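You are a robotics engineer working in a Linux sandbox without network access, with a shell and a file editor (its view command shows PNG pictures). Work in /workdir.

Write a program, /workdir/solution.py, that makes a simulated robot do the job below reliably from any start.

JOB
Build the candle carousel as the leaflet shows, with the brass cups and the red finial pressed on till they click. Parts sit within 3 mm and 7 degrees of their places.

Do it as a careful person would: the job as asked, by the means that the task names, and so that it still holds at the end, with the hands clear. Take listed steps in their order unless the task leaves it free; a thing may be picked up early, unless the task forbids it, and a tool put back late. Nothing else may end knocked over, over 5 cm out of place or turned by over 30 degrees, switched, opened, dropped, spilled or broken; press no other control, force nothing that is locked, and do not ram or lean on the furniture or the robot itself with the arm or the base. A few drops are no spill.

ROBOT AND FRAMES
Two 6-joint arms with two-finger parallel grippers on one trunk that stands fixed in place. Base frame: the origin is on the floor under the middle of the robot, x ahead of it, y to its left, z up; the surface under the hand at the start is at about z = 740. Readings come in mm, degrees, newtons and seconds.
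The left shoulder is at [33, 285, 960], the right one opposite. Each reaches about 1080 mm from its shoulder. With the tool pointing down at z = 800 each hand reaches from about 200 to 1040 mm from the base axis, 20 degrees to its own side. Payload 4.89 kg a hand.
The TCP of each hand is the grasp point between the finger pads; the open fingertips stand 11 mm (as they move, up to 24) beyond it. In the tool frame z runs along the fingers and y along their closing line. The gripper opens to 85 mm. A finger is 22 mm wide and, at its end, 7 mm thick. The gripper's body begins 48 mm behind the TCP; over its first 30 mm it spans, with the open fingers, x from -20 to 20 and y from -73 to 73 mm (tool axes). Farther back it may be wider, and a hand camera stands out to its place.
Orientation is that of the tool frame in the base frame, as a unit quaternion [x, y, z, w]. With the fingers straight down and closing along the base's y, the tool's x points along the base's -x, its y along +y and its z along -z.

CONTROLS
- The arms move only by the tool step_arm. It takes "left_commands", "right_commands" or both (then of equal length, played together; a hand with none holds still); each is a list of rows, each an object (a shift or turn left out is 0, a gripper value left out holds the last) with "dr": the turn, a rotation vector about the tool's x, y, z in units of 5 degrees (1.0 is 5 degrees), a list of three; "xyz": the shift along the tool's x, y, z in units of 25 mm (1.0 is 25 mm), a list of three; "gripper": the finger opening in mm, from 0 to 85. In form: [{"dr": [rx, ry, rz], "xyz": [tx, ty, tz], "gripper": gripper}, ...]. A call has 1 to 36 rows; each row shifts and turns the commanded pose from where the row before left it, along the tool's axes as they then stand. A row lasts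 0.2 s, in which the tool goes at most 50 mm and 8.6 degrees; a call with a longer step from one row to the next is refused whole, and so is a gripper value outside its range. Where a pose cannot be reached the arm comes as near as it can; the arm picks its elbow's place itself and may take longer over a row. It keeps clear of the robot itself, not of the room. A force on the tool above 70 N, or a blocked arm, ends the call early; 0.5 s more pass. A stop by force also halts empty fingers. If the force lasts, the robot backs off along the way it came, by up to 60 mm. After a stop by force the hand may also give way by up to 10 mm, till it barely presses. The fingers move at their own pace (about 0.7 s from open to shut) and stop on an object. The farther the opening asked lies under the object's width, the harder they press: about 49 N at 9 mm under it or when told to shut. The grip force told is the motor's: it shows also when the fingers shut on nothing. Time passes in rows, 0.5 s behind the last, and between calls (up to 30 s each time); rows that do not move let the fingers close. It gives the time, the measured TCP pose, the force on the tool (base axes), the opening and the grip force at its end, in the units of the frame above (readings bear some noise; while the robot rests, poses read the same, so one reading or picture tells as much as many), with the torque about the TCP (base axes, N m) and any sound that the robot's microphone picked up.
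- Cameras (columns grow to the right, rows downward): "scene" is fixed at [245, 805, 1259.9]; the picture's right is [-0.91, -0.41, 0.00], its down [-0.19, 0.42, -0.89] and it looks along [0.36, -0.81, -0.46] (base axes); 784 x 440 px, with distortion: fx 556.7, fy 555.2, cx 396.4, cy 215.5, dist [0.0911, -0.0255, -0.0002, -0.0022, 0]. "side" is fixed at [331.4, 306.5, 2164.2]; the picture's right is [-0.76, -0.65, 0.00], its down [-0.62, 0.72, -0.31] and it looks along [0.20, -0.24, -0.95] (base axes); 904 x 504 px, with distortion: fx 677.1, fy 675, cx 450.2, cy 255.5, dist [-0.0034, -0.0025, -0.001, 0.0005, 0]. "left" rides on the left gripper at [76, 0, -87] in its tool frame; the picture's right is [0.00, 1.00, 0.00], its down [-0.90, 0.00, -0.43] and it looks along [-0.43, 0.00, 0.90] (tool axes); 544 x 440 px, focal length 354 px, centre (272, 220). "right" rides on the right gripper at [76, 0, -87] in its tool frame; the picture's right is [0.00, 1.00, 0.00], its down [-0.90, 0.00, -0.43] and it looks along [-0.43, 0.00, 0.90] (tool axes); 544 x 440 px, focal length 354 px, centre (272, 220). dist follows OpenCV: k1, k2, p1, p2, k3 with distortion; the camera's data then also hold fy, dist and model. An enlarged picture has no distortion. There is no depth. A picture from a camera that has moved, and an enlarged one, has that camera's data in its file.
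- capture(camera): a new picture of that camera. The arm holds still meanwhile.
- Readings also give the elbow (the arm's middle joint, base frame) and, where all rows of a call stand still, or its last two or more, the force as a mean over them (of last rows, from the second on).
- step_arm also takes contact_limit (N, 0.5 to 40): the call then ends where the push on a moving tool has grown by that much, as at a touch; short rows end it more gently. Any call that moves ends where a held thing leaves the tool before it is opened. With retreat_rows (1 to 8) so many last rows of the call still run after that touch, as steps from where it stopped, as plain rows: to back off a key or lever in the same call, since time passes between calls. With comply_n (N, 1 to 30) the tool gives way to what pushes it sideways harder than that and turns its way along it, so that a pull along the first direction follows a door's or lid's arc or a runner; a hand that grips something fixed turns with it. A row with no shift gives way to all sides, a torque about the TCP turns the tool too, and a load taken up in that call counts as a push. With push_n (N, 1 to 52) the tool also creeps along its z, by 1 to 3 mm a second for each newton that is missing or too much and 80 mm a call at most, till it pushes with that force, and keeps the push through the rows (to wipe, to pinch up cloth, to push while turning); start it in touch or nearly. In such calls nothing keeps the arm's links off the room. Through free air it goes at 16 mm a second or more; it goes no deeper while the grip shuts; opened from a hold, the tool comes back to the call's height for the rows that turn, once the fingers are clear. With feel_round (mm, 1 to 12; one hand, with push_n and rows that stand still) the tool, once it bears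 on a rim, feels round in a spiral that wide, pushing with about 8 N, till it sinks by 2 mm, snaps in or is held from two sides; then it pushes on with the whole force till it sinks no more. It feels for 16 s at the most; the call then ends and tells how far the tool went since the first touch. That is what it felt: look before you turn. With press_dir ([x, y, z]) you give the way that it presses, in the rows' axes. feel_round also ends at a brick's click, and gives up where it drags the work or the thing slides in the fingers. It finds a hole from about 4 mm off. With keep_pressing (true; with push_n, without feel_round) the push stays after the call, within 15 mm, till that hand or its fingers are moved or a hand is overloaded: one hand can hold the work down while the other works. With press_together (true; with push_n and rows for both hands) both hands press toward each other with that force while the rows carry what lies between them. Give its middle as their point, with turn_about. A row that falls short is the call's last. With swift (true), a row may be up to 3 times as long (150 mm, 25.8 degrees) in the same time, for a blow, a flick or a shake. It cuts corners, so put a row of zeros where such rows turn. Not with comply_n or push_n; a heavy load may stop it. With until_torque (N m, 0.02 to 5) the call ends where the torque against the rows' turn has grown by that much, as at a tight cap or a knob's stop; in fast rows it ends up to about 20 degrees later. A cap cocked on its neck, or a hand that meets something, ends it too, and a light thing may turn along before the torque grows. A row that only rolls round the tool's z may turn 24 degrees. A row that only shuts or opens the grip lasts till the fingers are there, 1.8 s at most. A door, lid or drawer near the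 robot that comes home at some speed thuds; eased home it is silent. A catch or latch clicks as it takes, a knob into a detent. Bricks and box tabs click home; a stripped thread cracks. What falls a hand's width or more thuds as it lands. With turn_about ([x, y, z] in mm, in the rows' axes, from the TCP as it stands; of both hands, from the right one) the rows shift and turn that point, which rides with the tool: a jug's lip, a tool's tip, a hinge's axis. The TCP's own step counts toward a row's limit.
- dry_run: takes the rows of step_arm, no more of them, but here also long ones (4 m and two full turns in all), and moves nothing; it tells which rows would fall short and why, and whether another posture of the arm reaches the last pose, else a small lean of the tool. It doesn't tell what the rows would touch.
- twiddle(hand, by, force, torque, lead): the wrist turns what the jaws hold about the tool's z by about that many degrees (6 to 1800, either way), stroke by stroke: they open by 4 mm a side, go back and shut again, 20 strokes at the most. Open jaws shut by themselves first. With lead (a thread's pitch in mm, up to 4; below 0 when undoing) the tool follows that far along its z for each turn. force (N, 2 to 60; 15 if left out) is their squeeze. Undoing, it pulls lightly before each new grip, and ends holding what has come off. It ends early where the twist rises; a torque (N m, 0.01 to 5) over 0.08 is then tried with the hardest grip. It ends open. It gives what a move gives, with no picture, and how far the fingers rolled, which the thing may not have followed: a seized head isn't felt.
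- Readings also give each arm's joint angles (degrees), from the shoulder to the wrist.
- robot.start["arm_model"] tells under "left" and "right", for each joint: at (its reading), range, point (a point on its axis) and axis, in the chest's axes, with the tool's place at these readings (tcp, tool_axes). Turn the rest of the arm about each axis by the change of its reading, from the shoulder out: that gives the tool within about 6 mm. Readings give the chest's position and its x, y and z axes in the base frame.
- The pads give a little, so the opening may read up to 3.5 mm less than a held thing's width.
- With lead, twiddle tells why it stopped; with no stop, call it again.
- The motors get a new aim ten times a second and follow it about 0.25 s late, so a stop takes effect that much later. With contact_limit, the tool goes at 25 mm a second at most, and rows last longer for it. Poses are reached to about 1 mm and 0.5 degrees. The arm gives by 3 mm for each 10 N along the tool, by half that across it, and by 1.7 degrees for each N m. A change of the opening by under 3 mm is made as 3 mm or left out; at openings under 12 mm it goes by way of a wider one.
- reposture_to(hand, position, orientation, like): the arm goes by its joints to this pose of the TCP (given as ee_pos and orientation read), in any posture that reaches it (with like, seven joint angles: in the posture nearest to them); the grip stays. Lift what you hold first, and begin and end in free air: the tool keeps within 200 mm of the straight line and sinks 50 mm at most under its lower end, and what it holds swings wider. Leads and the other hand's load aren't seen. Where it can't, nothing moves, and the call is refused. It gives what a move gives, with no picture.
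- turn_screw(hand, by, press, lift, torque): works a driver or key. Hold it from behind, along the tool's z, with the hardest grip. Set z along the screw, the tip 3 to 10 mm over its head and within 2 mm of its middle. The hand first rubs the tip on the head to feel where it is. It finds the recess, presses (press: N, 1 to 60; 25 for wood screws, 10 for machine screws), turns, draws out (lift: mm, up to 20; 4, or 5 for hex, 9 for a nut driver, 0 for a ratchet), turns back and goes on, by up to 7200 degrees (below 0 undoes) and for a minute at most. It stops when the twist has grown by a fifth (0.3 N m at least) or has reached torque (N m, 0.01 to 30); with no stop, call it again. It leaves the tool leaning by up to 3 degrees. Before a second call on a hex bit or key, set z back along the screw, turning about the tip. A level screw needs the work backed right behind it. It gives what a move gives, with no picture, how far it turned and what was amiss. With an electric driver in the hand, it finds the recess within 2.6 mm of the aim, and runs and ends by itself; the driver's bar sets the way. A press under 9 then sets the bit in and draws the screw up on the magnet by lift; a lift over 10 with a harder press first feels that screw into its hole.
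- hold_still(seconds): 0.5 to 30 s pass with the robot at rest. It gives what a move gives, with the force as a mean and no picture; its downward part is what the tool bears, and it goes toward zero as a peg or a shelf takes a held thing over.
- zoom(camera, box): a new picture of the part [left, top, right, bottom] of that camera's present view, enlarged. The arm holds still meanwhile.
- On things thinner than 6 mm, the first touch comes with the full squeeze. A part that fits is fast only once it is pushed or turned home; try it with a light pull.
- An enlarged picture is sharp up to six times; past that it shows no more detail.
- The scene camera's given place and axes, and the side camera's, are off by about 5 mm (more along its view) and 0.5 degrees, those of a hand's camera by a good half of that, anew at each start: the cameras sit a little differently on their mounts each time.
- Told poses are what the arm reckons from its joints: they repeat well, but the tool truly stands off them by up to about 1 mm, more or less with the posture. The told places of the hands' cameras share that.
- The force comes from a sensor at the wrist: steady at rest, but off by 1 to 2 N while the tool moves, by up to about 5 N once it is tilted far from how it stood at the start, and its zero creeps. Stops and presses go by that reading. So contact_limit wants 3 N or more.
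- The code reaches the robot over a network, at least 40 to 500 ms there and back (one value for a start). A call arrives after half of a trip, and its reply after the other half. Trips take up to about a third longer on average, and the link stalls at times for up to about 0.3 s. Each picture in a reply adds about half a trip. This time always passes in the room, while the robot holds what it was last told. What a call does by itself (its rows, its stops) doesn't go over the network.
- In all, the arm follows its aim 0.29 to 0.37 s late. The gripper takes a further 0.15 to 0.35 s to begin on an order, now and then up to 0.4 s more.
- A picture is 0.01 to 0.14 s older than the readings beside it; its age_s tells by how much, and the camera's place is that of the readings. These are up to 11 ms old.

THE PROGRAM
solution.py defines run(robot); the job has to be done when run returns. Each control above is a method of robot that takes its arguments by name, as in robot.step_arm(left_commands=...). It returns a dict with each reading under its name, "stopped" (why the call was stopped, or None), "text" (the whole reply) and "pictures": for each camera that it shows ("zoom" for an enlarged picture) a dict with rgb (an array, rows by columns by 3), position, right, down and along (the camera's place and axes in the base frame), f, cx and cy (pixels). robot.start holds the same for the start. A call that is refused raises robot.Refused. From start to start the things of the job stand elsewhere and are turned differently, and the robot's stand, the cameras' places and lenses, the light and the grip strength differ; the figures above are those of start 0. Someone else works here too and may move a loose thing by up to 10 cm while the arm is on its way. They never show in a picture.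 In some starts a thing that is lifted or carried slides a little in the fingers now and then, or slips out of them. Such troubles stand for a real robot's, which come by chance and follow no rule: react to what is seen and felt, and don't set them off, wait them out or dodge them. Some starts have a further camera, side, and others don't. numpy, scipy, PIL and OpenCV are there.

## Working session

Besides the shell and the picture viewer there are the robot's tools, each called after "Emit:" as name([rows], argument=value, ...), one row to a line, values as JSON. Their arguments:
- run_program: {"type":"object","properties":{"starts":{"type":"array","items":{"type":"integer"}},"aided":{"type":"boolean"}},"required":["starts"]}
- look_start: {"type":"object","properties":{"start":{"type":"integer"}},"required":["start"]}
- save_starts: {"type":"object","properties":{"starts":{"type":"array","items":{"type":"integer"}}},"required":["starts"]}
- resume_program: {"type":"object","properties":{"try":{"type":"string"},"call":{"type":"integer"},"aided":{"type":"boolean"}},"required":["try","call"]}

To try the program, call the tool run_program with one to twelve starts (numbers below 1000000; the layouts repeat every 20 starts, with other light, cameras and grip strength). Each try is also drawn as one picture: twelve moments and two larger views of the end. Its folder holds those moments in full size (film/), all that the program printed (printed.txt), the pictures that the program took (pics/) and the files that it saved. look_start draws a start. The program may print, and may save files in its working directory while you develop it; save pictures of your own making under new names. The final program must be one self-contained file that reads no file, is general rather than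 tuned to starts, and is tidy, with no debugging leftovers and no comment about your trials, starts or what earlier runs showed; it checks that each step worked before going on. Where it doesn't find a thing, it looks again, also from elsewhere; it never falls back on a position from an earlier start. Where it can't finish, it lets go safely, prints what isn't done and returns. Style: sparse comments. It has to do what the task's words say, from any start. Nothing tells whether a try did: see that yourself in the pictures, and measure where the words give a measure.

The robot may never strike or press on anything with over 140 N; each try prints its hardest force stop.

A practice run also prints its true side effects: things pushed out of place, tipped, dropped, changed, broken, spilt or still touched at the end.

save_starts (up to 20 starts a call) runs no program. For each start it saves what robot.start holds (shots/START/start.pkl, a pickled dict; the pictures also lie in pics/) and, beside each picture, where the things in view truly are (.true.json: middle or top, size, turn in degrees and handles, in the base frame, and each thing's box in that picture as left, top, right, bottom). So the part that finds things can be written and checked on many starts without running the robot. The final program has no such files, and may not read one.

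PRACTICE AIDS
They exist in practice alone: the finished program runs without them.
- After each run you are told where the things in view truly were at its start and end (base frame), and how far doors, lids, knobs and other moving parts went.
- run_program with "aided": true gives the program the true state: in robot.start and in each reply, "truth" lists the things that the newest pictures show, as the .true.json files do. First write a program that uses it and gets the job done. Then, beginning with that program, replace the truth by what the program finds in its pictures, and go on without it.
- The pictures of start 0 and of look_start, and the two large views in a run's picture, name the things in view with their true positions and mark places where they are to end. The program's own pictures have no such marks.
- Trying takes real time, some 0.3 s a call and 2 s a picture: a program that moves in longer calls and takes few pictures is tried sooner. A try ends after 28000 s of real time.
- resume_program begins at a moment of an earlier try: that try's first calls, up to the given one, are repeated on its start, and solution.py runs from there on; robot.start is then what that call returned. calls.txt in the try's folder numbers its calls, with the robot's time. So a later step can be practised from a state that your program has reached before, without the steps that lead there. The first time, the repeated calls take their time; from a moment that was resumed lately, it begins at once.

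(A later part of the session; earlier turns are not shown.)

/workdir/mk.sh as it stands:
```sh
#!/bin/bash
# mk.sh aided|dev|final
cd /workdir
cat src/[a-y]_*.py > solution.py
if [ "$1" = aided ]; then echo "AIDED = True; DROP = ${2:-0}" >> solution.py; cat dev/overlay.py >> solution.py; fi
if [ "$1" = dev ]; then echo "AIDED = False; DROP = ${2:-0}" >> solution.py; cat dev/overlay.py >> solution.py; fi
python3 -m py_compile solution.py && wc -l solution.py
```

```bash
cd /workdir && cat src/h_find.py dev/overlay.py
```

```text
# ---------------------------------------------------------------- finding

CELL, CORNER, CELLS = 4.0, np.array([220.0, -620.0]), (220, 380)
TOPS = {BASE: BASE_TOP, BLOCK: 22.0, TURNTABLE: 8.0}


def probes(kind, stance):
    """Points that should show a kind's colour, and points round them that should not."""
    if kind is LEAFLET:
        ys = np.linspace(-200, 200, 12)
        return ([(5 + 0.58 * z, y, z) for y in ys for z in (3, 12, 45)],
                [(-10, y, 0) for y in ys] + [(x, y, 0) for x in (5, 15, 25) for y in (-245, -225, 225, 245)])
    solid = kind.solids[0]
    skin = np.random.default_rng(0).permutation(solid.surface(solid.radius / 10))
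    points, normals = carry(stance, skin[:, :3]), skin[:, 3:] @ stance[:3, :3].T
    count, margin = 24 + int(solid.radius / 3), min(8 + solid.radius / 4, 25)
    return ((points - 2.5 * normals)[normals[:, 2] > -0.5][:count],
            (points + margin * unit(normals * [1, 1, 0]))[np.abs(normals[:, 2]) < 0.8][:count * 2 // 3])


class Patches:
    """Where the views show a kind's colour that no known thing accounts for."""

    def __init__(self, views, kind, known):
        self.kind, self.views, self.maps, self.slices = kind, views, [], {}
        colour = kind.solids[0].colour
        alike = [([solid for solid in thing.kind.solids
                   if thing.kind is LEAFLET or COLOURS.get(solid.colour) is COLOURS[colour]], thing.pose)
                 for thing in known]
        for view in views:
            free = view.unmasked([view.gripper, *alike])
            if colour == "pine":
                free *= 1 - np.maximum(view.coloured("red"), view.coloured("green"))
            self.maps.append(np.dstack([view.coloured(colour) * free, free]))

    def slice(self, z):
        """The views laid over one another on a level plane, in half cells."""
        if z not in self.slices:
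            plane = [[CELL / 2, 0, CORNER[0]], [0, CELL / 2, CORNER[1]], [0, 0, z], [0, 0, 1]]
            self.slices[z] = sum(cv2.warpPerspective(image, view.projection @ plane, (2 * CELLS[0], 2 * CELLS[1]),
                                                     flags=cv2.INTER_LINEAR | cv2.WARP_INVERSE_MAP)
                                 for view, image in zip(self.views, self.maps))
        return self.slices[z]

    def share(self, points):
        """For each cell, the share of the points that show the colour if set down there."""
        sums = sum(cv2.warpAffine(self.slice(3 * round(z / 3)), np.array([[2, 0, 2 * x / CELL], [0, 2, 2 * y / CELL]]),
                                  CELLS, flags=cv2.INTER_NEAREST | cv2.WARP_INVERSE_MAP) for x, y, z in points)
        return sums[..., 0] / (sums[..., 1] + 0.25 * len(points))

    def score(self, stance):
        inner, outer = probes(self.kind, stance)
        return self.share(inner) - 0.5 * self.share(outer)

    def peaks(self, stances, area, count):
        """The likeliest poses in the area, each after its score."""
        scores = np.array([self.score(stance) for stance in stances])
        best, which = scores.max(0) * area, scores.argmax(0)
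        for _ in range(count):
            row, column = np.unravel_index(best.argmax(), best.shape)
            yield best[row, column], moved(stances[which[row, column]], [*(CORNER + CELL * np.array([column, row])), 0])
            cv2.circle(best, (int(column), int(row)), int((min(self.kind.solids[0].radius, 80) / 2 + 10) / CELL), 0, -1)


def cells_under(points):
    area = np.zeros(CELLS[::-1], np.float32)
    return cv2.fillConvexPoly(area, cv2.convexHull(np.int32((points[:, :2] - CORNER) / CELL + 0.5)), 1)


def stances(kind, known):
    """Sets of poses, one for each way that a thing may rest, each with the cells where it may."""
    table = cells_under(np.array([(x, y) for x in (0, FARTHEST) for y in (-2000, 2000)]))
    yaws = range(0, 180, 15) if kind.period == 180 else [0]
    yield [turn(z=yaw) @ shift(z=SOCKET * (kind is CANDLE)) for yaw in yaws], table
    if kind.lies:
        yield [kind.resting(kind.lies[0], yaw) for yaw in range(0, 360, 20)], table
    for thing in known:
        if kind.lies and thing.kind in TOPS:
            level = thing.pose[2, 3] + TOPS[thing.kind]
            area = cells_under(carry(thing.pose, thing.kind.solids[0].corners))
            yield [kind.resting(kind.lies[0], yaw, level) for yaw in range(0, 360, 20)], area
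            if kind is not CANDLE:
                yield [shift(z=level)], area
        if thing.kind is kind.host and (thing.host or thing.kind is BASE):
            for seat in kind.seats:
                seat = thing.pose @ seat
                yield [shift(z=seat[2, 3])], cells_under(seat[None, :3, 3])


def examine(views, kind, pose, others):
    """The pose fitted to the views that show it best, and how well their edges bear it out."""
    shown = {view: len(view.trace(kind.solids, pose, others)[0]) for view in views}
    views = [view for view in sorted(views, key=shown.get, reverse=True)[:3] if shown[view] > 6]
    if not views:
        return pose, 0.0
    if pose[2, 2] < 0.8:
        return measure_lying(views, kind, pose, others, search=4 + kind.radius / 8)
    pose, fit = measure(views, kind, pose, others, search=4 + kind.radius / 8, height=2,
                        spin=1 if kind is LEAFLET else 8)
    if kind.period in (45, 120):
        pose, fit = measure(views, kind, best_turn(views, kind, pose, others), others, height=2)
    return pose, fit.support


def clash(thing, other):
    """Whether the thing would stand in the other one."""
    if thing.kind is other.kind is LEAFLET:
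        return apart(thing.pose, other.pose) < 400
    core = thing.kind.solids[0]
    middle = carry(thing.pose, core.centre)
    if other.kind in (LEAFLET, BASE, TURNTABLE):
        return hidden(middle[None], middle + 300 * UP, [(other.kind.solids[:1], other.pose)])[0]
    least = max(18, 0.7 * core.radius) if other.kind is thing.kind else 18 * (other.kind is not BLOCK)
    return np.linalg.norm(carry(other.pose, other.kind.solids[0].centre) - middle) < least


def find(views, kind, count, known, least):
    """Up to count more things of a kind whose colour and outline match by at least so much."""
    patches, others = Patches(views, kind, known), [(thing.kind.solids, thing.pose) for thing in known]
    peaks = [peak for poses, area in stances(kind, known) for peak in patches.peaks(poses, area, count + 5)]
    matches, found = [], []
    for colour, pose in sorted(peaks, key=lambda peak: -peak[0]):
        if 0.9 * colour < (found[-1][0] if len(found) == count else least):
            break
        if not any(clash(Thing(kind, pose), other) for other in known):
            pose, support = examine(views, kind, pose, others)
            matches.append((support * colour, Thing(kind, pose)))
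        found = []
        for score, thing in sorted(matches, key=lambda match: -match[0]):
            taken = known + [other for _, other in found]
            if score > least and len(found) < count and not any(clash(thing, other) for other in taken):
                found.append((score, thing))
    return [thing for _, thing in found]


# ================================================================ development overlay
import pickle, time, traceback, builtins
np.set_printoptions(suppress=True, precision=2, linewidth=200)
NAMES={'carousel base':BASE,'steel bearing':BEARING,'white turntable':TURNTABLE,'wooden fir tree':TREE,'brass candle cup':CUP,'small red candle':CANDLE,'turned column':COLUMN,'fan wheel':FAN,'red finial':FINIAL,'candle block':BLOCK,'clear dome':DOME,'clock head':CLOCK,'carousel leaflet':LEAFLET}
LOG={'views':[],'notes':[],'truth':[]}
OUT=open('log.txt','w'); LAST={}
def say(*a): builtins.print(*a,file=OUT,flush=True)
def note(*a): say(f"#{B.robot.n}", *a)
def print(*a):
    note('TROUBLE', *a); builtins.print(f"#{B.robot.n}", str(a[0]).replace('Looking again: ', '').split('; the comm')[0][:110])
class Spy:
    def __init__(self, robot):
        self.robot, self.start, self.Refused, self.n, self.truth = robot, robot.start, robot.Refused, 0, list(robot.start.get('truth', []))
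        LOG['truth'].append((0, self.truth))
    def __getattr__(self, name):
        def call(**kw):
            self.n += 1
            r = getattr(self.robot, name)(**kw)
            if r.get('truth'): self.truth = r['truth']; LOG['truth'].append((self.n, r['truth']))
            if name == 'step_arm':
                side = 'left' if 'left_commands' in kw else 'right'
                opts = {k: v for k, v in kw.items() if 'commands' not in k}
                extra = {k: v for k, v in r.items() if k not in ('text', 'pictures', 'truth', 'stopped', 'time_s') and not k.startswith(('left', 'right', 'chest', 'stopped'))}
                say(f"  #{self.n} t={r['time_s']} {side[0]} {len(kw[side + '_commands'])}r", opts or '', r[side + '_ee_pos'], 'F', r.get(side + '_mean force', r[side + '_force']), 'g', r[side + '_finger_gap'], r[side + '_finger_force'], (r['stopped'] or '').replace('the force on the tool changed by as much as was asked','TOUCH').split('; the commanded pose now')[0], extra or '')
            elif r.get('heard'): say(f"  #{self.n} heard", r['heard'])
            return r
        return call
def wrap_method(cls, name):
    def deco(f):
        old = getattr(cls, name) if cls else globals()[name]
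        new = lambda *a, **k: f(old, *a, **k)
        setattr(cls, name, new) if cls else globals().__setitem__(name, new)
    return deco
@wrap_method(Arm, 'look')
def _(old, self, *a, **k):
    v = old(self, *a, **k)
    LOG['views'].append(dict(n=self.robot.n, side=self.side, gap=v.gap, picture=v.picture, mount=self.mount, level=self.level,
        things=[(t.kind.name, t.pose, bool(t.host)) for t in B.things], load=self.load and (self.load.kind.name, self.held)))
    if not a: LOG['views'][-1]['tag'] = 'survey'
    LAST['view'] = v
    return v
def nearest_truth(kind, pose):
    ts = [t for t in B.robot.truth if NAMES.get(t['name']) is kind]
    if not ts: return ''
    c = carry(pose, UP * {CANDLE: 35}.get(kind, kind.height / 2))
    t = min(ts, key=lambda t: np.linalg.norm(np.array(t['centre']) - [0, 0, 740] - c))
    return f"| true-est {(np.array(t['centre']) - [0, 0, 740] - c).round(1)} tilt {t['tilt']}"
@wrap_method(None, 'fit_body')
def _(old, *a, **k):
    LAST['fit'] = fit = old(*a, **k); LAST.setdefault('fits', []).append(fit); return fit
@wrap_method(Builder, 'inspect')
def _(old, self, arm, thing, *a, **k):
    try: return old(self, arm, thing, *a, **k)
    finally:
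        fit = LAST['fit']
        note(f"inspect {thing.kind.name} at {thing.pose[:3,3].round(1)} x={fit.x.round(1)} s={fit.support:.2f} n={fit.count}", nearest_truth(thing.kind, thing.pose))
@wrap_method(Builder, 'check_hold')
def _(old, self, arm):
    LAST['fits'] = []; slid = None
    try: slid = old(self, arm); return slid
    finally:
        fit = max(LAST['fits'], key=lambda f: f.support)
        note(f"hold {arm.load.kind.name}{' SLID' * bool(slid)} x={fit.x.round(1)} sd={fit.spread.round(1)} s={fit.support:.2f}/{len(LAST['fits'])} held={arm.held[:3,3].round(1)} {angle_between(-arm.held[:3,2], UP):.0f}", nearest_truth(arm.load.kind, LAST['view'].tool @ arm.held))
@wrap_method(Builder, 'calibrate')
def _(old, self, arm):
    r = old(self, arm)
    note(f"calibrated {arm.side} level={arm.level:.2f} mount={arm.mount[:3,3]} {rotation_vector(arm.mount)} s={LAST['fit'].support:.2f}"); return r
@wrap_method(Builder, 'insert')
def _(old, self, arm, host, seat):
    LAST['seat'] = host, seat
    try: return old(self, arm, host, seat)
    finally: LAST['seat'] = None
@wrap_method(Arm, 'press')
def _(old, self, force):
    def off(): return (self.tool - LAST['seat'][0].pose @ LAST['seat'][1] @ inverse(self.held))[:3, 3].round(1) if LAST.get('seat') else ''
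    before = off(); old(self, force)
    note(f"press {force} off {before} -> {off()}", 'snapped' * self.snapped)
@wrap_method(Builder, 'take')
def _(old, self, arm, thing, grip, gap):
    note(f"take {thing.kind.name} {arm.side} lean={np.linalg.norm(lean_and_yaw(thing.pose @ grip)[0]):.0f} twist={arm.twist(thing.pose @ grip):.0f} gap={gap}")
    return old(self, arm, thing, grip, gap)
@wrap_method(Builder, 'set_down')
def _(old, self, arm):
    note('set_down'); return old(self, arm)
@wrap_method(None, 'examine')
def _(old, views, kind, pose, others):
    pose, support = old(views, kind, pose, others); LAST['seen'].append((pose, support)); return pose, support
@wrap_method(None, 'find')
def _(old, views, kind, count, known, least):
    LAST['seen'] = []; found = old(views, kind, count, known, least)
    def text(pose, s): return f"[{s:.2f} {pose[:3,3].round().astype(int)} {angle_between(pose[:3,2],UP):.0f}]"
    mine = [(p, s) for p, s in LAST['seen'] if any(p is t.local for t in found)]
    rest = sorted([(p, s) for p, s in LAST['seen'] if not any(p is t.local for t in found)], key=lambda m: -m[1])[:1]
    note(f"find {kind.name} {len(found)}/{count}", *[text(*m) for m in mine], 'next', *[text(*m) for m in rest])
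    return found
@wrap_method(Builder, 'orient')
def _(old, self, views, disc):
    before = disc.pose; old(self, views, disc); note('orient', disc.kind.name, f"{wrap(heading(disc.pose[:3,0]) - heading(before[:3,0])):.0f}")
@wrap_method(Builder, 'align')
def _(old, self, disc):
    r = old(self, disc); note('align', r, f"{wrap(heading(disc.local[:3,0]) - 60, 120):.1f}"); return r
@wrap_method(Builder, 'take')
def _(old, self, arm, *a):
    old(self, arm, *a); arm.fuse = None
    if DROP and RNG.random() < DROP and not (self.vacancy()[0] is COLUMN and not self.aligned) and self.setbacks < 3: arm.fuse = int(RNG.integers(8, 34))
@wrap_method(Arm, 'follow')
def _(old, self, poses, gap=None, **options):
    if self.load and getattr(self, 'fuse', None) is not None and not options:
        if self.fuse + 2 < len(poses):
            k, self.fuse = self.fuse, None
            rows = self.rows(poses[:k + 3]); rows[max(k - 1, 0)]['gripper'] = self.width + 8
            self.send(rows[:36]); self.aim = poses[:k + 3][:36][-1] if not self.reply['stopped'] else self.tool
            self.grip(self.width - SQUEEZE)
            return f"TESTDROP {self.load.kind.name} from {(poses[k] @ self.held)[:3,3].round()}"
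        self.fuse = max(self.fuse - len(poses), 0) if self.fuse > len(poses) - 3 and len(poses) < 12 else None
    return old(self, poses, gap, **options)
@wrap_method(Builder, 'survey')
def _(old, self):
    n = len(LOG['truth']); old(self)
    ts = {(t['name'], tuple(np.round(np.array(t['centre']) / 6))): t for _, tt in LOG['truth'][n:] for t in tt}
    odd = [f"{t['name']} {np.array(t['centre']) - [0, 0, 740]} tilt {t['tilt']} yaw {t['yaw']}" for t in ts.values() if NAMES.get(t['name']) in STEPS and t['tilt'] > 3]
    note('fallen:', *odd)
def verdict(robot):
    ts = {}
    for camera in ('scene', 'left', 'right', 'side'):
        with suppress(Exception):
            for t in robot.capture(camera=camera).get('truth', []): ts[t['name'], tuple(t['centre'])] = t
    ts = list(ts.values()); LOG['end'] = ts
    base = [t for t in ts if t['name'] == 'carousel base']
    if not base: return
    origin = shift(*base[0]['centre'][:2]) @ turn(z=base[0]['yaw'] + 90); worst = []
    def seats(kind): return [origin] if kind is BASE else [h @ s for h in seats(kind.host) for s in kind.seats]
    for t in ts:
        kind = NAMES.get(t['name'])
        if kind in STEPS:
            p = np.array([*t['centre'][:2], t['foot_top_z'][0] - 740])
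            s = min(seats(kind), key=lambda s: np.linalg.norm(s[:3, 3] - p))
            yaw = wrap(t['yaw'] + {TURNTABLE: 30}.get(kind, 0) - heading(s[:3, 0]), kind.period) if kind.period else 0
            note('end', kind.name, (p - s[:3, 3]).round(1), 'tilt', t['tilt'], f'yaw {yaw:.0f}')
            worst.append((np.linalg.norm(p - s[:3, 3]), t['tilt'], abs(yaw)))
    builtins.print('VERDICT', len(worst), np.max(worst, 0).round(1))
def run(robot):
    global B, RNG
    RNG = np.random.default_rng(int(robot.start['pictures']['left']['rgb'].sum()))
    t0 = time.process_time()
    B = Builder(Spy(robot))
    try:
        try: B.build()
        except Trouble as trouble: print(f"Giving up: {trouble}")
        B.finish()
    except Exception: traceback.print_exc(file=OUT); builtins.print(traceback.format_exc()[-160:])
    if AIDED: verdict(robot)
    say('cpu', round(time.process_time() - t0), 'pictures', len(LOG['views'])); OUT.close()
    pickle.dump(LOG, open('log.pkl', 'wb'))
```

```bash
cd /workdir && cat src/i_task.py
```

```text
# ---------------------------------------------------------------- the job

OPENING, SQUEEZE, PUSH = 16.0, 10.0, 55.0
SEEN, TRIES = 0.45, 12
CONTENTS = [(LEAFLET, 2), (BASE, 1), (FAN, 1), (TURNTABLE, 1), (CLOCK, 1), (BLOCK, 1), (CANDLE, 3), (TREE, 3),
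            (CUP, 3), (FINIAL, 1), (COLUMN, 1), (BEARING, 1), (DOME, 1)]
SURVEY = {"left": [(560, 130), (790, 130), (790, 420), (560, 420)], "right": [(560, -200), (790, -200)]}
SURVEY_SHIFTS = np.array([(0, 0), (-40, 60), (30, -60), (-110, -20), (-20, -130)])


def viewpoint(point, distance, yaw, lean=0.0):
    """The tool's pose from which the camera has the point in the middle of its picture."""
    tool = turn(z=yaw) @ turn(y=lean) @ DOWN
    return moved(tool, point - carry(tool @ CAMERA_ON_TOOL, (0, 0, distance)))


def extent(kind):
    return max(2 * kind.radius, 0.8 * kind.height) + 45


def hover(thing, tool):
    """The pose straight above at which the hand clears the thing."""
    lowest = carry(tool, hand_cloud(round(thing.width)))[:, 2].min()
    return raised(tool, thing.cloud[:, 2].max() + 15 - lowest)


def grips(thing):
    """Sets of tool poses that grip the thing, the best set first."""
    kind, pose = thing.kind, thing.pose
    back = shift(z=finger_reach(thing.width)) @ DOWN
    if thing.upright:
        yaws = np.arange(22.5, 360, 45) if kind is FAN else np.arange(0, 360, 15)
        for leans in ((0,), (-15, 15), (-30, 30)):
            yield [pose @ shift(z=kind.tips + abs(lean) / 5) @ turn(z=yaw) @ turn(y=lean) @ back
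                   for yaw in yaws for lean in leans]
        return
    waist, tilt = carry(pose, UP * kind.waist[1]), angle_between(pose[:3, 2], UP)
    height, along = waist[2] - thing.cloud[:, 2].min(), turn(z=heading(pose[:3, 2]))
    # The first set leans so far that the thing can be stood up with the camera on top.
    for leans, flips in (((tilt - 58, tilt - 52), (180,)), ((0,), (0, 180)), ((-20, 20), (0, 180))):
        yield [shift(*waist) @ shift(z=max(2.5 + 11 * np.sin(np.radians(abs(lean))) - height, -4))
               @ along @ turn(y=lean) @ turn(z=flip) @ back for lean in leans for flip in flips]


def sits(thing, seat):
    miss = inverse(seat) @ thing.pose
    twist = wrap(heading(miss[:3, 0]), thing.kind.period) if thing.kind.period else 0
    return np.linalg.norm(miss[:3, 3]) < 2.8 and angle_between(miss[:3, 2], UP) < 5 and abs(twist) < 5


class Builder:
    def __init__(self, robot):
        self.robot, self.arms = robot, [Arm(robot, side) for side in ("left", "right")]
        self.things, self.busy, self.views, self.area = [], list(self.arms), [], None
        self.lost, self.aligned, self.surveys, self.setbacks = True, False, 0, 0

    def every(self, kind):
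        return [thing for thing in self.things if thing.kind is kind]

    def bodies(self, *without):
        return [(thing.kind.solids, thing.pose) for thing in self.things if thing not in without]

    def space(self, arm, *without):
        return Space(arm, [thing for thing in self.things if thing not in without])

    @property
    def base(self):
        if not self.every(BASE):
            raise Trouble("the base is not in sight")
        return self.every(BASE)[0]

    # ------------------------------------------------------------ getting about

    def go(self, arm, goal, gap=None):
        route = self.space(arm).route(goal, max(arm.gap, gap or 0))
        arm.move(*route, gap=gap, pace=25 if arm.load else 40)

    def park(self, arm):
        side = np.sign(arm.chain.points[0, 1])
        self.go(arm, pointing((400, side * 560, 340), side * 20))
        self.busy.remove(arm)

    def use(self, arm):
        for other in [other for other in self.busy if other is not arm]:
            self.park(other)
        self.busy = [arm]

    def step_aside(self, arm, tool, gap=None):
        """Goes above and beside a pose, for a view from another angle."""
        space = self.space(arm)
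        poses = [arm.within_reach(raised(tool, up) @ shift(y=y)) for up in (40, 80, 130) for y in (-55, 55)]
        self.go(arm, max(poses, key=lambda pose: min(space.room([pose], gap or arm.gap, True), 18)), gap)

    # ------------------------------------------------------------ looking

    def survey(self):
        """Looks over the table from above, each time from other places."""
        aside = SURVEY_SHIFTS[self.surveys % len(SURVEY_SHIFTS)]
        self.surveys, self.views = self.surveys + 1, []
        for arm in sorted(self.arms, key=lambda arm: arm not in self.busy):
            self.use(arm)
            for spot in SURVEY[arm.side] + aside:
                self.go(arm, arm.within_reach(viewpoint(np.r_[spot, 0], 485, 0, 15)), 85)
                self.views.append(arm.look())
        self.recognise()

    def recognise(self):
        """Lists anew what the last survey shows; what has been fitted stays with the base."""
        views = [view.calibrate(view.arm.mount, view.arm.level) for view in self.views]
        known, fitted = [], [thing for thing in self.things if thing.host]
        for kind, count in CONTENTS:
            count -= sum(thing.kind is kind for thing in fitted)
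            least = max(0.33 - 0.04 * self.setbacks, 0.17) if kind.width else 0.15
            found = find(views, kind, count, known, least) if count else []
            if kind is BASE and self.every(BASE):
                base = self.base
                if found and apart(found[0].pose, base.pose) > 8:
                    base.pose = moved(base.pose, (found[0].pose - base.pose)[:3, 3] * [1, 1, 0])
                    self.orient(views, base)
                for turntable in (thing for thing in fitted if thing.kind is TURNTABLE):
                    self.orient(views, turntable)
                found = [base] + fitted
            known += found
        self.things = known

    def orient(self, views, disc):
        """Finds the turn of the base or the turntable by its pegs and what stands on them."""
        start = disc.pose
        riders = [thing for thing in self.things if thing.rides_on(disc) and apart(thing.pose, start) > 20]
        views = [view for view in views if view.inside(view.pixels(disc.middle), 30)]

        def match(twist):
            disc.pose = spun(start, z=twist)
            marks = [(disc.kind.solids[-3:], disc.pose)] + [(thing.kind.solids, thing.pose) for thing in riders]
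            score = sum(outline_score(view, *mark, [], 2) for view in views for mark in marks)
            return score * (1 + 0.15 * (twist == 0) - abs(twist) / 3000)

        disc.pose = spun(start, z=max(range(-180, 180, 4), key=match))

    def inspect(self, arm, thing, earlier=(), **unsure):
        """Looks at a thing from where the arm is and refines its pose; gives the view."""
        view = arm.look(thing.middle, extent(thing.kind))
        pose, fit = measure([view, *earlier], thing.kind, thing.pose, self.bodies(thing) + view.load, **unsure)
        if fit.support < SEEN:
            raise Trouble(f"the {thing.kind.name} is not where it was")
        thing.pose = pose
        return view

    def calibrate(self, arm):
        """Feels the base's height, then finds how the camera sits from several views of it."""
        self.use(arm)
        base = self.base
        ahead = arm.outward(base.pose)
        self.go(arm, arm.within_reach(viewpoint(carry(base.pose, UP * BASE_TOP), 300, ahead)), 85)
        self.inspect(arm, base, search=20, height=5)
        base.pose = raised(base.pose, -base.pose[2, 3])
        top = carry(base.pose, UP * BASE_TOP)

        spots = [carry(base.pose @ turn(z=60) @ seat, UP * finger_reach(0)) for seat in thirds(52, BASE_TOP)]
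        spot = min(spots, key=lambda spot: np.linalg.norm(spot - arm.chain.points[0]))
        touch = pointing(spot, ahead + wrap(heading(spot - top) - ahead, 180))
        self.go(arm, raised(touch, 20), 0)
        if not arm.sink(35, 4, 2):
            raise Trouble("the base's top wasn't felt")
        arm.press(3)
        rise = (arm.tool - touch)[2, 3]
        arm.level += rise
        arm.rebase(-rise * UP)
        arm.move(raised(arm.aim, 50), rest=0)

        views, space = [], self.space(arm)
        for distance, yaw, lean in ((400, 0, 0), (260, 0, 0), (260, -115, 0), (260, 115, 0),
                                    (330, 0, -22), (330, 0, 22)):
            poses = (viewpoint(top, distance + more, ahead + yaw + twist, lean)
                     for more in (0, 50, -30) for twist in (0, -25, 25))
            pose = next((pose for pose in poses if space.room([pose], 85) >= ROOMY), None)
            if pose is not None:
                self.go(arm, pose, 85)
                views.append(arm.look(top, 235))
        mount = camera_mount(views, base.pose) if len(views) >= 4 else None
        pose, fit = measure(views, BASE, base.pose, self.bodies(base), search=8, height=0.01)
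        if mount is None or fit.support < 0.6:
            raise Trouble("the views of the base don't agree")
        arm.mount, base.pose = mount, pose
        return True

    def check_hold(self, arm):
        """Looks how the load sits in the fingers; a slide straight down is the likeliest change."""
        kind, held = arm.load.kind, arm.held
        view = arm.look(carry(arm.tool @ held, UP * kind.height / 2), extent(kind))

        def attempt(prior, tilt=0):
            def slid(x):
                return shift(x[0], x[3], x[1]) @ turn(y=tilt + x[2]) @ held

            fit = fit_body([view], kind.solids, lambda x: view.tool @ slid(x), prior, 10, self.bodies())
            return fit.support - 0.06 * (prior[0] > 1) - abs(tilt) / 300, slid(fit.x)

        attempts = [attempt([0.2, 5, 0.2, 0.3]), attempt([3, 4, 4, 0.3])]
        if max(support for support, _ in attempts) < 0.6:
            attempts += [attempt([3, 4, 4, 0.3], tilt) for tilt in range(-32, 33, 8) if tilt]
        support, held = max(attempts, key=lambda attempt: attempt[0])
        if support < SEEN:
            raise Trouble(f"the {kind.name} is askew in the fingers")
        change, arm.held = np.linalg.norm(carry(held, kind.cloud) - carry(arm.held, kind.cloud), axis=1), held
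        return change.max() > 1.2

    # ------------------------------------------------------------ taking up and putting down

    def choose(self, things, seat):
        """The arm, the thing, the grip in the thing's frame and the opening that leave the most room."""
        for opening in (OPENING, 7):
            options = []
            for arm, thing in product(self.arms, things):
                delivers = arm.links(pointing(seat[:3, 3] + 100 * UP, arm.outward(seat))) is not None
                space, gap = self.space(arm, thing), thing.width + opening
                far = np.linalg.norm((thing.pose[:3, 3] - arm.chain.points[0])[:2])
                for rank, tools in enumerate(grips(thing)):
                    rooms = [space.room([tool, raised(tool, 25), hover(thing, tool)], gap) for tool in tools]
                    cost = 12 * rank + 30 * (not delivers) + far / 100
                    options += [(min(room, 15) - cost - arm.twist(tool) / 60, arm, thing, inverse(thing.pose) @ tool, gap)
                                for tool, room in zip(tools, rooms) if room > opening / 6]
                    if max(rooms) > opening / 6:
                        break
            if options:
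                return max(options, key=lambda option: option[0])[1:]
        raise Trouble(f"there is no room to grip the {things[0].kind.name}")

    def take(self, arm, thing, grip, gap):
        name, unsure = thing.kind.name, {} if thing.upright else dict(tilt=1.5, spin=8)
        self.use(arm)
        self.step_aside(arm, hover(thing, thing.pose @ grip), gap)
        view = self.inspect(arm, thing, search=14, height=3, **unsure)
        self.go(arm, hover(thing, thing.pose @ grip))
        self.inspect(arm, thing, [view], search=6, height=3, **unsure)
        arm.move(hover(thing, thing.pose @ grip), rest=0)
        if arm.sink((arm.aim - thing.pose @ grip)[2, 3], 5, 5):
            raise Trouble(f"the fingers met something at the {name}")
        arm.grip(thing.width - SQUEEZE)
        if not -4.5 < arm.gap - thing.width < 2:
            raise Trouble(f"the {name} is not between the fingers")
        self.inspect(arm, thing, search=4, **unsure)
        self.things.remove(thing)
        thing.local, thing.host = thing.pose, None
        arm.load, arm.held, arm.width = thing, inverse(arm.tool) @ thing.pose, thing.width

    def let_go(self, arm):
        thing, arm.load = arm.load, None
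        thing.pose = arm.tool @ arm.held
        self.things.append(thing)
        arm.grip(arm.width + OPENING)
        arm.move(hover(thing, arm.aim), pace=12)

    def resting_places(self, arm):
        """Tool poses that put the load on a free spot, standing if the grip allows it; the best first."""
        kind, space, options = arm.load.kind, self.space(arm), []
        stands = arm.held[2, 2] < -0.4 or not kind.lies
        rolls = (kind.resting(kind.lies[0]) @ turn(z=roll) for roll in range(360))
        stance = np.eye(4) if stands else min(rolls, key=lambda pose: (pose @ inverse(arm.held))[2, 2])
        for spot in self.area:
            free = space.distance([spot + 20 * UP], 230) - (kind.radius if stands else kind.height / 2)
            reach = max(np.linalg.norm((spot - other.chain.points[0])[:2]) for other in self.arms)
            for yaw in range(0, 360, 30) if free > 30 else ():
                tool = shift(*spot) @ turn(z=yaw) @ stance @ inverse(arm.held)
                cost = apart(tool, arm.aim) / 30 + max(reach - 800, 0) / 10 + arm.twist(tool) / 30
                options.append((min(free, 130) / 4 - cost, tool))
        for _, tool in sorted(options, key=lambda option: -option[0]):
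            regrips = [] if stands else next(grips(Thing(kind, tool @ arm.held)))[:1]
            if space.room([raised(pose, up) for pose in [tool] + regrips for up in (3, 50)], arm.width + OPENING) > 12:
                yield tool

    def set_down(self, arm):
        tool = next(self.resting_places(arm), arm.load.pose @ inverse(arm.held))
        place = tool @ arm.held
        self.go(arm, raised(tool, 15))
        with suppress(Trouble):
            if self.check_hold(arm):
                arm.move(raised(place @ inverse(arm.held), 15))
        arm.sink(25, 4, 1.2)
        self.let_go(arm)

    # ------------------------------------------------------------ fitting

    def lookout(self, arm, tool):
        """A pose above the given one from which the camera sees past the load."""
        kind = arm.load.kind
        return arm.within_reach(raised(tool, max(kind.lead + 60, 110 - kind.tips))
                                @ shift(x=-40 if kind.radius < 30 else -55))

    def best_seat(self, arm, host, seat):
        """The seat turned so that the hand has the most room; None if this grip won't do."""
        kind, space = arm.load.kind, self.space(arm)

        def worth(seat):
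            tool = host.pose @ seat @ inverse(arm.held)
            room = min(space.room([raised(tool, up) for up in (0, 30, 60)], arm.width + OPENING),
                       2 * space.room([self.lookout(arm, tool)], arm.width, True))
            return min(room, 15) - arm.twist(tool) / 40 if room > 2 else -np.inf

        best = max((seat @ turn(z=yaw) for yaw in np.arange(0, 360, kind.period or 15)), key=worth)
        return best if arm.held[2, 2] < -0.99 and worth(best) > -np.inf else None

    def insert(self, arm, host, seat):
        """Slides the load onto its seat, trying a little aside where it stands on the rim."""
        kind = arm.load.kind

        def goal():
            return host.pose @ seat @ inverse(arm.held)

        self.go(arm, self.lookout(arm, goal()))
        self.inspect(arm, self.base, search=10, height=0.2)
        if host is not self.base:
            self.inspect(arm, host, search=4, height=0.2)
        self.check_hold(arm)
        for aside in ((0, 0), (2, 0), (-2, 0), (0, 1.5), (0, -1.5), (4, 0), (-4, 0)):
            self.go(arm, raised(goal(), kind.lead + 8) @ shift(*aside))
            if self.check_hold(arm):
                arm.move(raised(goal(), kind.lead + 8) @ shift(*aside))
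            arm.snapped = False
            arm.sink(kind.lead + 11, 4, 1.5)
            arm.press(8)
            if arm.snapped or (arm.tool - goal())[2, 3] < min(kind.lead - 4, 6):
                if kind.clicks:
                    arm.press(PUSH)
                return self.let_go(arm)
            arm.move(raised(goal(), kind.lead + 8) @ shift(*aside), pace=5, rest=0)
        raise Trouble(f"the {kind.name} does not go on")

    def press_home(self, arm, thing):
        """Presses on the top of a part with the fingers nearly shut."""
        self.use(arm)
        top, space = carry(thing.pose, UP * (thing.kind.height + finger_reach(12) + 6)), self.space(arm, thing)
        tools = [pointing(top, arm.outward(thing.pose) + wrap(yaw)) for yaw in range(0, 360, 15)]
        self.go(arm, max(tools, key=lambda tool: min(space.room([raised(tool, -18)], 12), 15) - arm.twist(tool) / 40), 12)
        if arm.sink(24, 4, 1.5):
            arm.press(PUSH)
        arm.move(hover(thing, arm.aim), pace=8)
        if not arm.snapped:
            raise Trouble(f"the {thing.kind.name} does not click")

    def confirm(self, arm, thing, seat):
        """Looks whether a part that was just let go sits in its place, if need be twice."""
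        for again in (False, True):
            if again:
                self.step_aside(arm, arm.aim)
            thing.pose = seat
            with suppress(Trouble):
                self.inspect(arm, thing, search=5, height=0.2, tilt=1)
                if sits(thing, seat):
                    return
        raise Trouble(f"the {thing.kind.name} does not sit in its place")

    def fill(self, kind, host, index):
        """One try at filling a seat; tells whether it is filled."""
        loose, seat = [thing for thing in self.every(kind) if not thing.host], kind.seats[index]
        if not loose:
            raise Trouble(f"no loose {kind.name} is in sight")
        in_the_way = [thing for thing in loose if apart(thing.pose, self.base.pose) < BASE.radius + 10]
        arm, thing, grip, gap = self.choose(in_the_way or loose, host.pose @ seat)
        self.take(arm, thing, grip, gap)
        arm.move(raised(arm.aim, 25), pace=8, rest=0)
        turned = self.best_seat(arm, host, seat)
        if turned is None:
            self.set_down(arm)
            return False
        self.insert(arm, host, turned)
        if not arm.snapped:
            self.confirm(arm, thing, host.pose @ seat)
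            if kind.clicks:
                self.press_home(arm, thing)
        thing.local, thing.host, thing.seat = seat, host, index
        return True

    def align(self, turntable):
        """Turns the turntable by a tree till the trees stand midway between the candles."""
        arm = self.busy[0]
        self.go(arm, arm.within_reach(viewpoint(turntable.middle, 280, arm.outward(turntable.pose))))
        self.inspect(arm, self.base, search=10, height=0.2)
        self.inspect(arm, turntable, search=4, height=0.2)
        twist = -wrap(heading((inverse(TURNTABLE.seats[0]) @ turntable.local)[:3, 0]), 120)
        if abs(twist) < 1.5 + self.setbacks:
            return True
        arm, tree, grip, gap = self.choose(self.every(TREE), turntable.pose)
        self.take(arm, tree, grip, gap)
        steps = np.linspace(0, np.clip(twist, -25, 25), 8)
        arm.move(*(turntable.pose @ turn(z=step) @ inverse(turntable.pose) @ arm.aim for step in steps))
        turntable.pose = spun(turntable.pose, z=steps[-1])
        self.let_go(arm)
        tree.local, tree.host = TREE.seats[tree.seat], turntable
        return False

    # ------------------------------------------------------------ keeping on

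    def clear(self):
        """Frees the hands and lifts them out of the work."""
        for arm in self.busy:
            arm.send([STILL] * 3)
            if arm.load and arm.gap < arm.width - 5:
                arm.load = None
            if not arm.load and 2 < arm.gap < 60 and arm.reading("finger_force") > 5:
                arm.grip(arm.gap + OPENING)
            if arm.aim[2, 3] < 300:
                arm.move(arm.within_reach(raised(arm.aim, 50)), pace=10, rest=0)
            if arm.load:
                self.set_down(arm)

    def persist(self, step, *arguments):
        """Repeats a step till it has worked, with a fresh look after each trouble."""
        self.setbacks = 0
        for _ in range(TRIES):
            try:
                if self.lost:
                    self.clear()
                    self.survey()
                    self.lost = False
                if step(*arguments):
                    return
            except (Trouble, self.robot.Refused) as trouble:
                print(f"Looking again: {trouble}")
                self.lost, self.aligned, self.setbacks = True, False, self.setbacks + 1
        raise Trouble("it has been tried too often")

    def mark_area(self):
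        """Spots among the laid-out parts, where the table is known to be bare."""
        parts = [thing for thing in self.things if thing.kind.width] + [self.base]
        planes = ConvexHull(np.concatenate([thing.cloud[::9, :2] for thing in parts])).equations
        grid = np.mgrid[380:800:30, -400:420:30, 0:1].reshape(3, -1).T
        self.area = grid[(grid[:, :2] @ planes[:, :2].T + planes[:, 2]).max(1) < 25]

    def vacancy(self):
        """The kind, host and seat that come next in the leaflet, or None."""
        for kind in STEPS:
            for host, index in product(self.every(kind.host), range(len(kind.seats))):
                if not any(thing.host is host and thing.seat == index for thing in self.every(kind)):
                    return kind, host, index
        return None

    def next_step(self):
        kind, host, index = self.vacancy()
        if kind is COLUMN and not self.aligned:
            self.aligned = self.align(host)
            return self.aligned
        return self.fill(kind, host, index)

    def build(self):
        for arm in self.arms[::-1]:
            self.persist(self.calibrate, arm)
        self.recognise()
        self.mark_area()
        while self.vacancy():
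            self.persist(self.next_step)

    def finish(self):
        with suppress(Trouble, self.robot.Refused):
            self.clear()
            self.park(self.busy[0])
        for kind, count in CONTENTS:
            missing = count - sum(bool(thing.host) for thing in self.every(kind))
            if kind in STEPS and missing:
                print(f"Not fitted: {missing} x {kind.name}")


def run(robot):
    builder = Builder(robot)
    try:
        builder.build()
    except Trouble as trouble:
        print(f"Giving up: {trouble}")
    builder.finish()
```

```bash
cd /workdir && ./mk.sh aided 0.4 && cp -r src v/src_011 && cat dev/show.sh
```

```text
1703 solution.py
#!/bin/bash
# show.sh rundir from to [all]
awk -v a=$2 -v b=$3 -v all=$4 '{ if (match($0,/#[0-9]+/)) { n=substr($0,RSTART+1,RLENGTH-1)+0; if (n>=a && n<=b && (all!="" || substr($0,1,1)=="#")) print substr($0,1,210) } }' /workdir/runs/$1/log.txt
```

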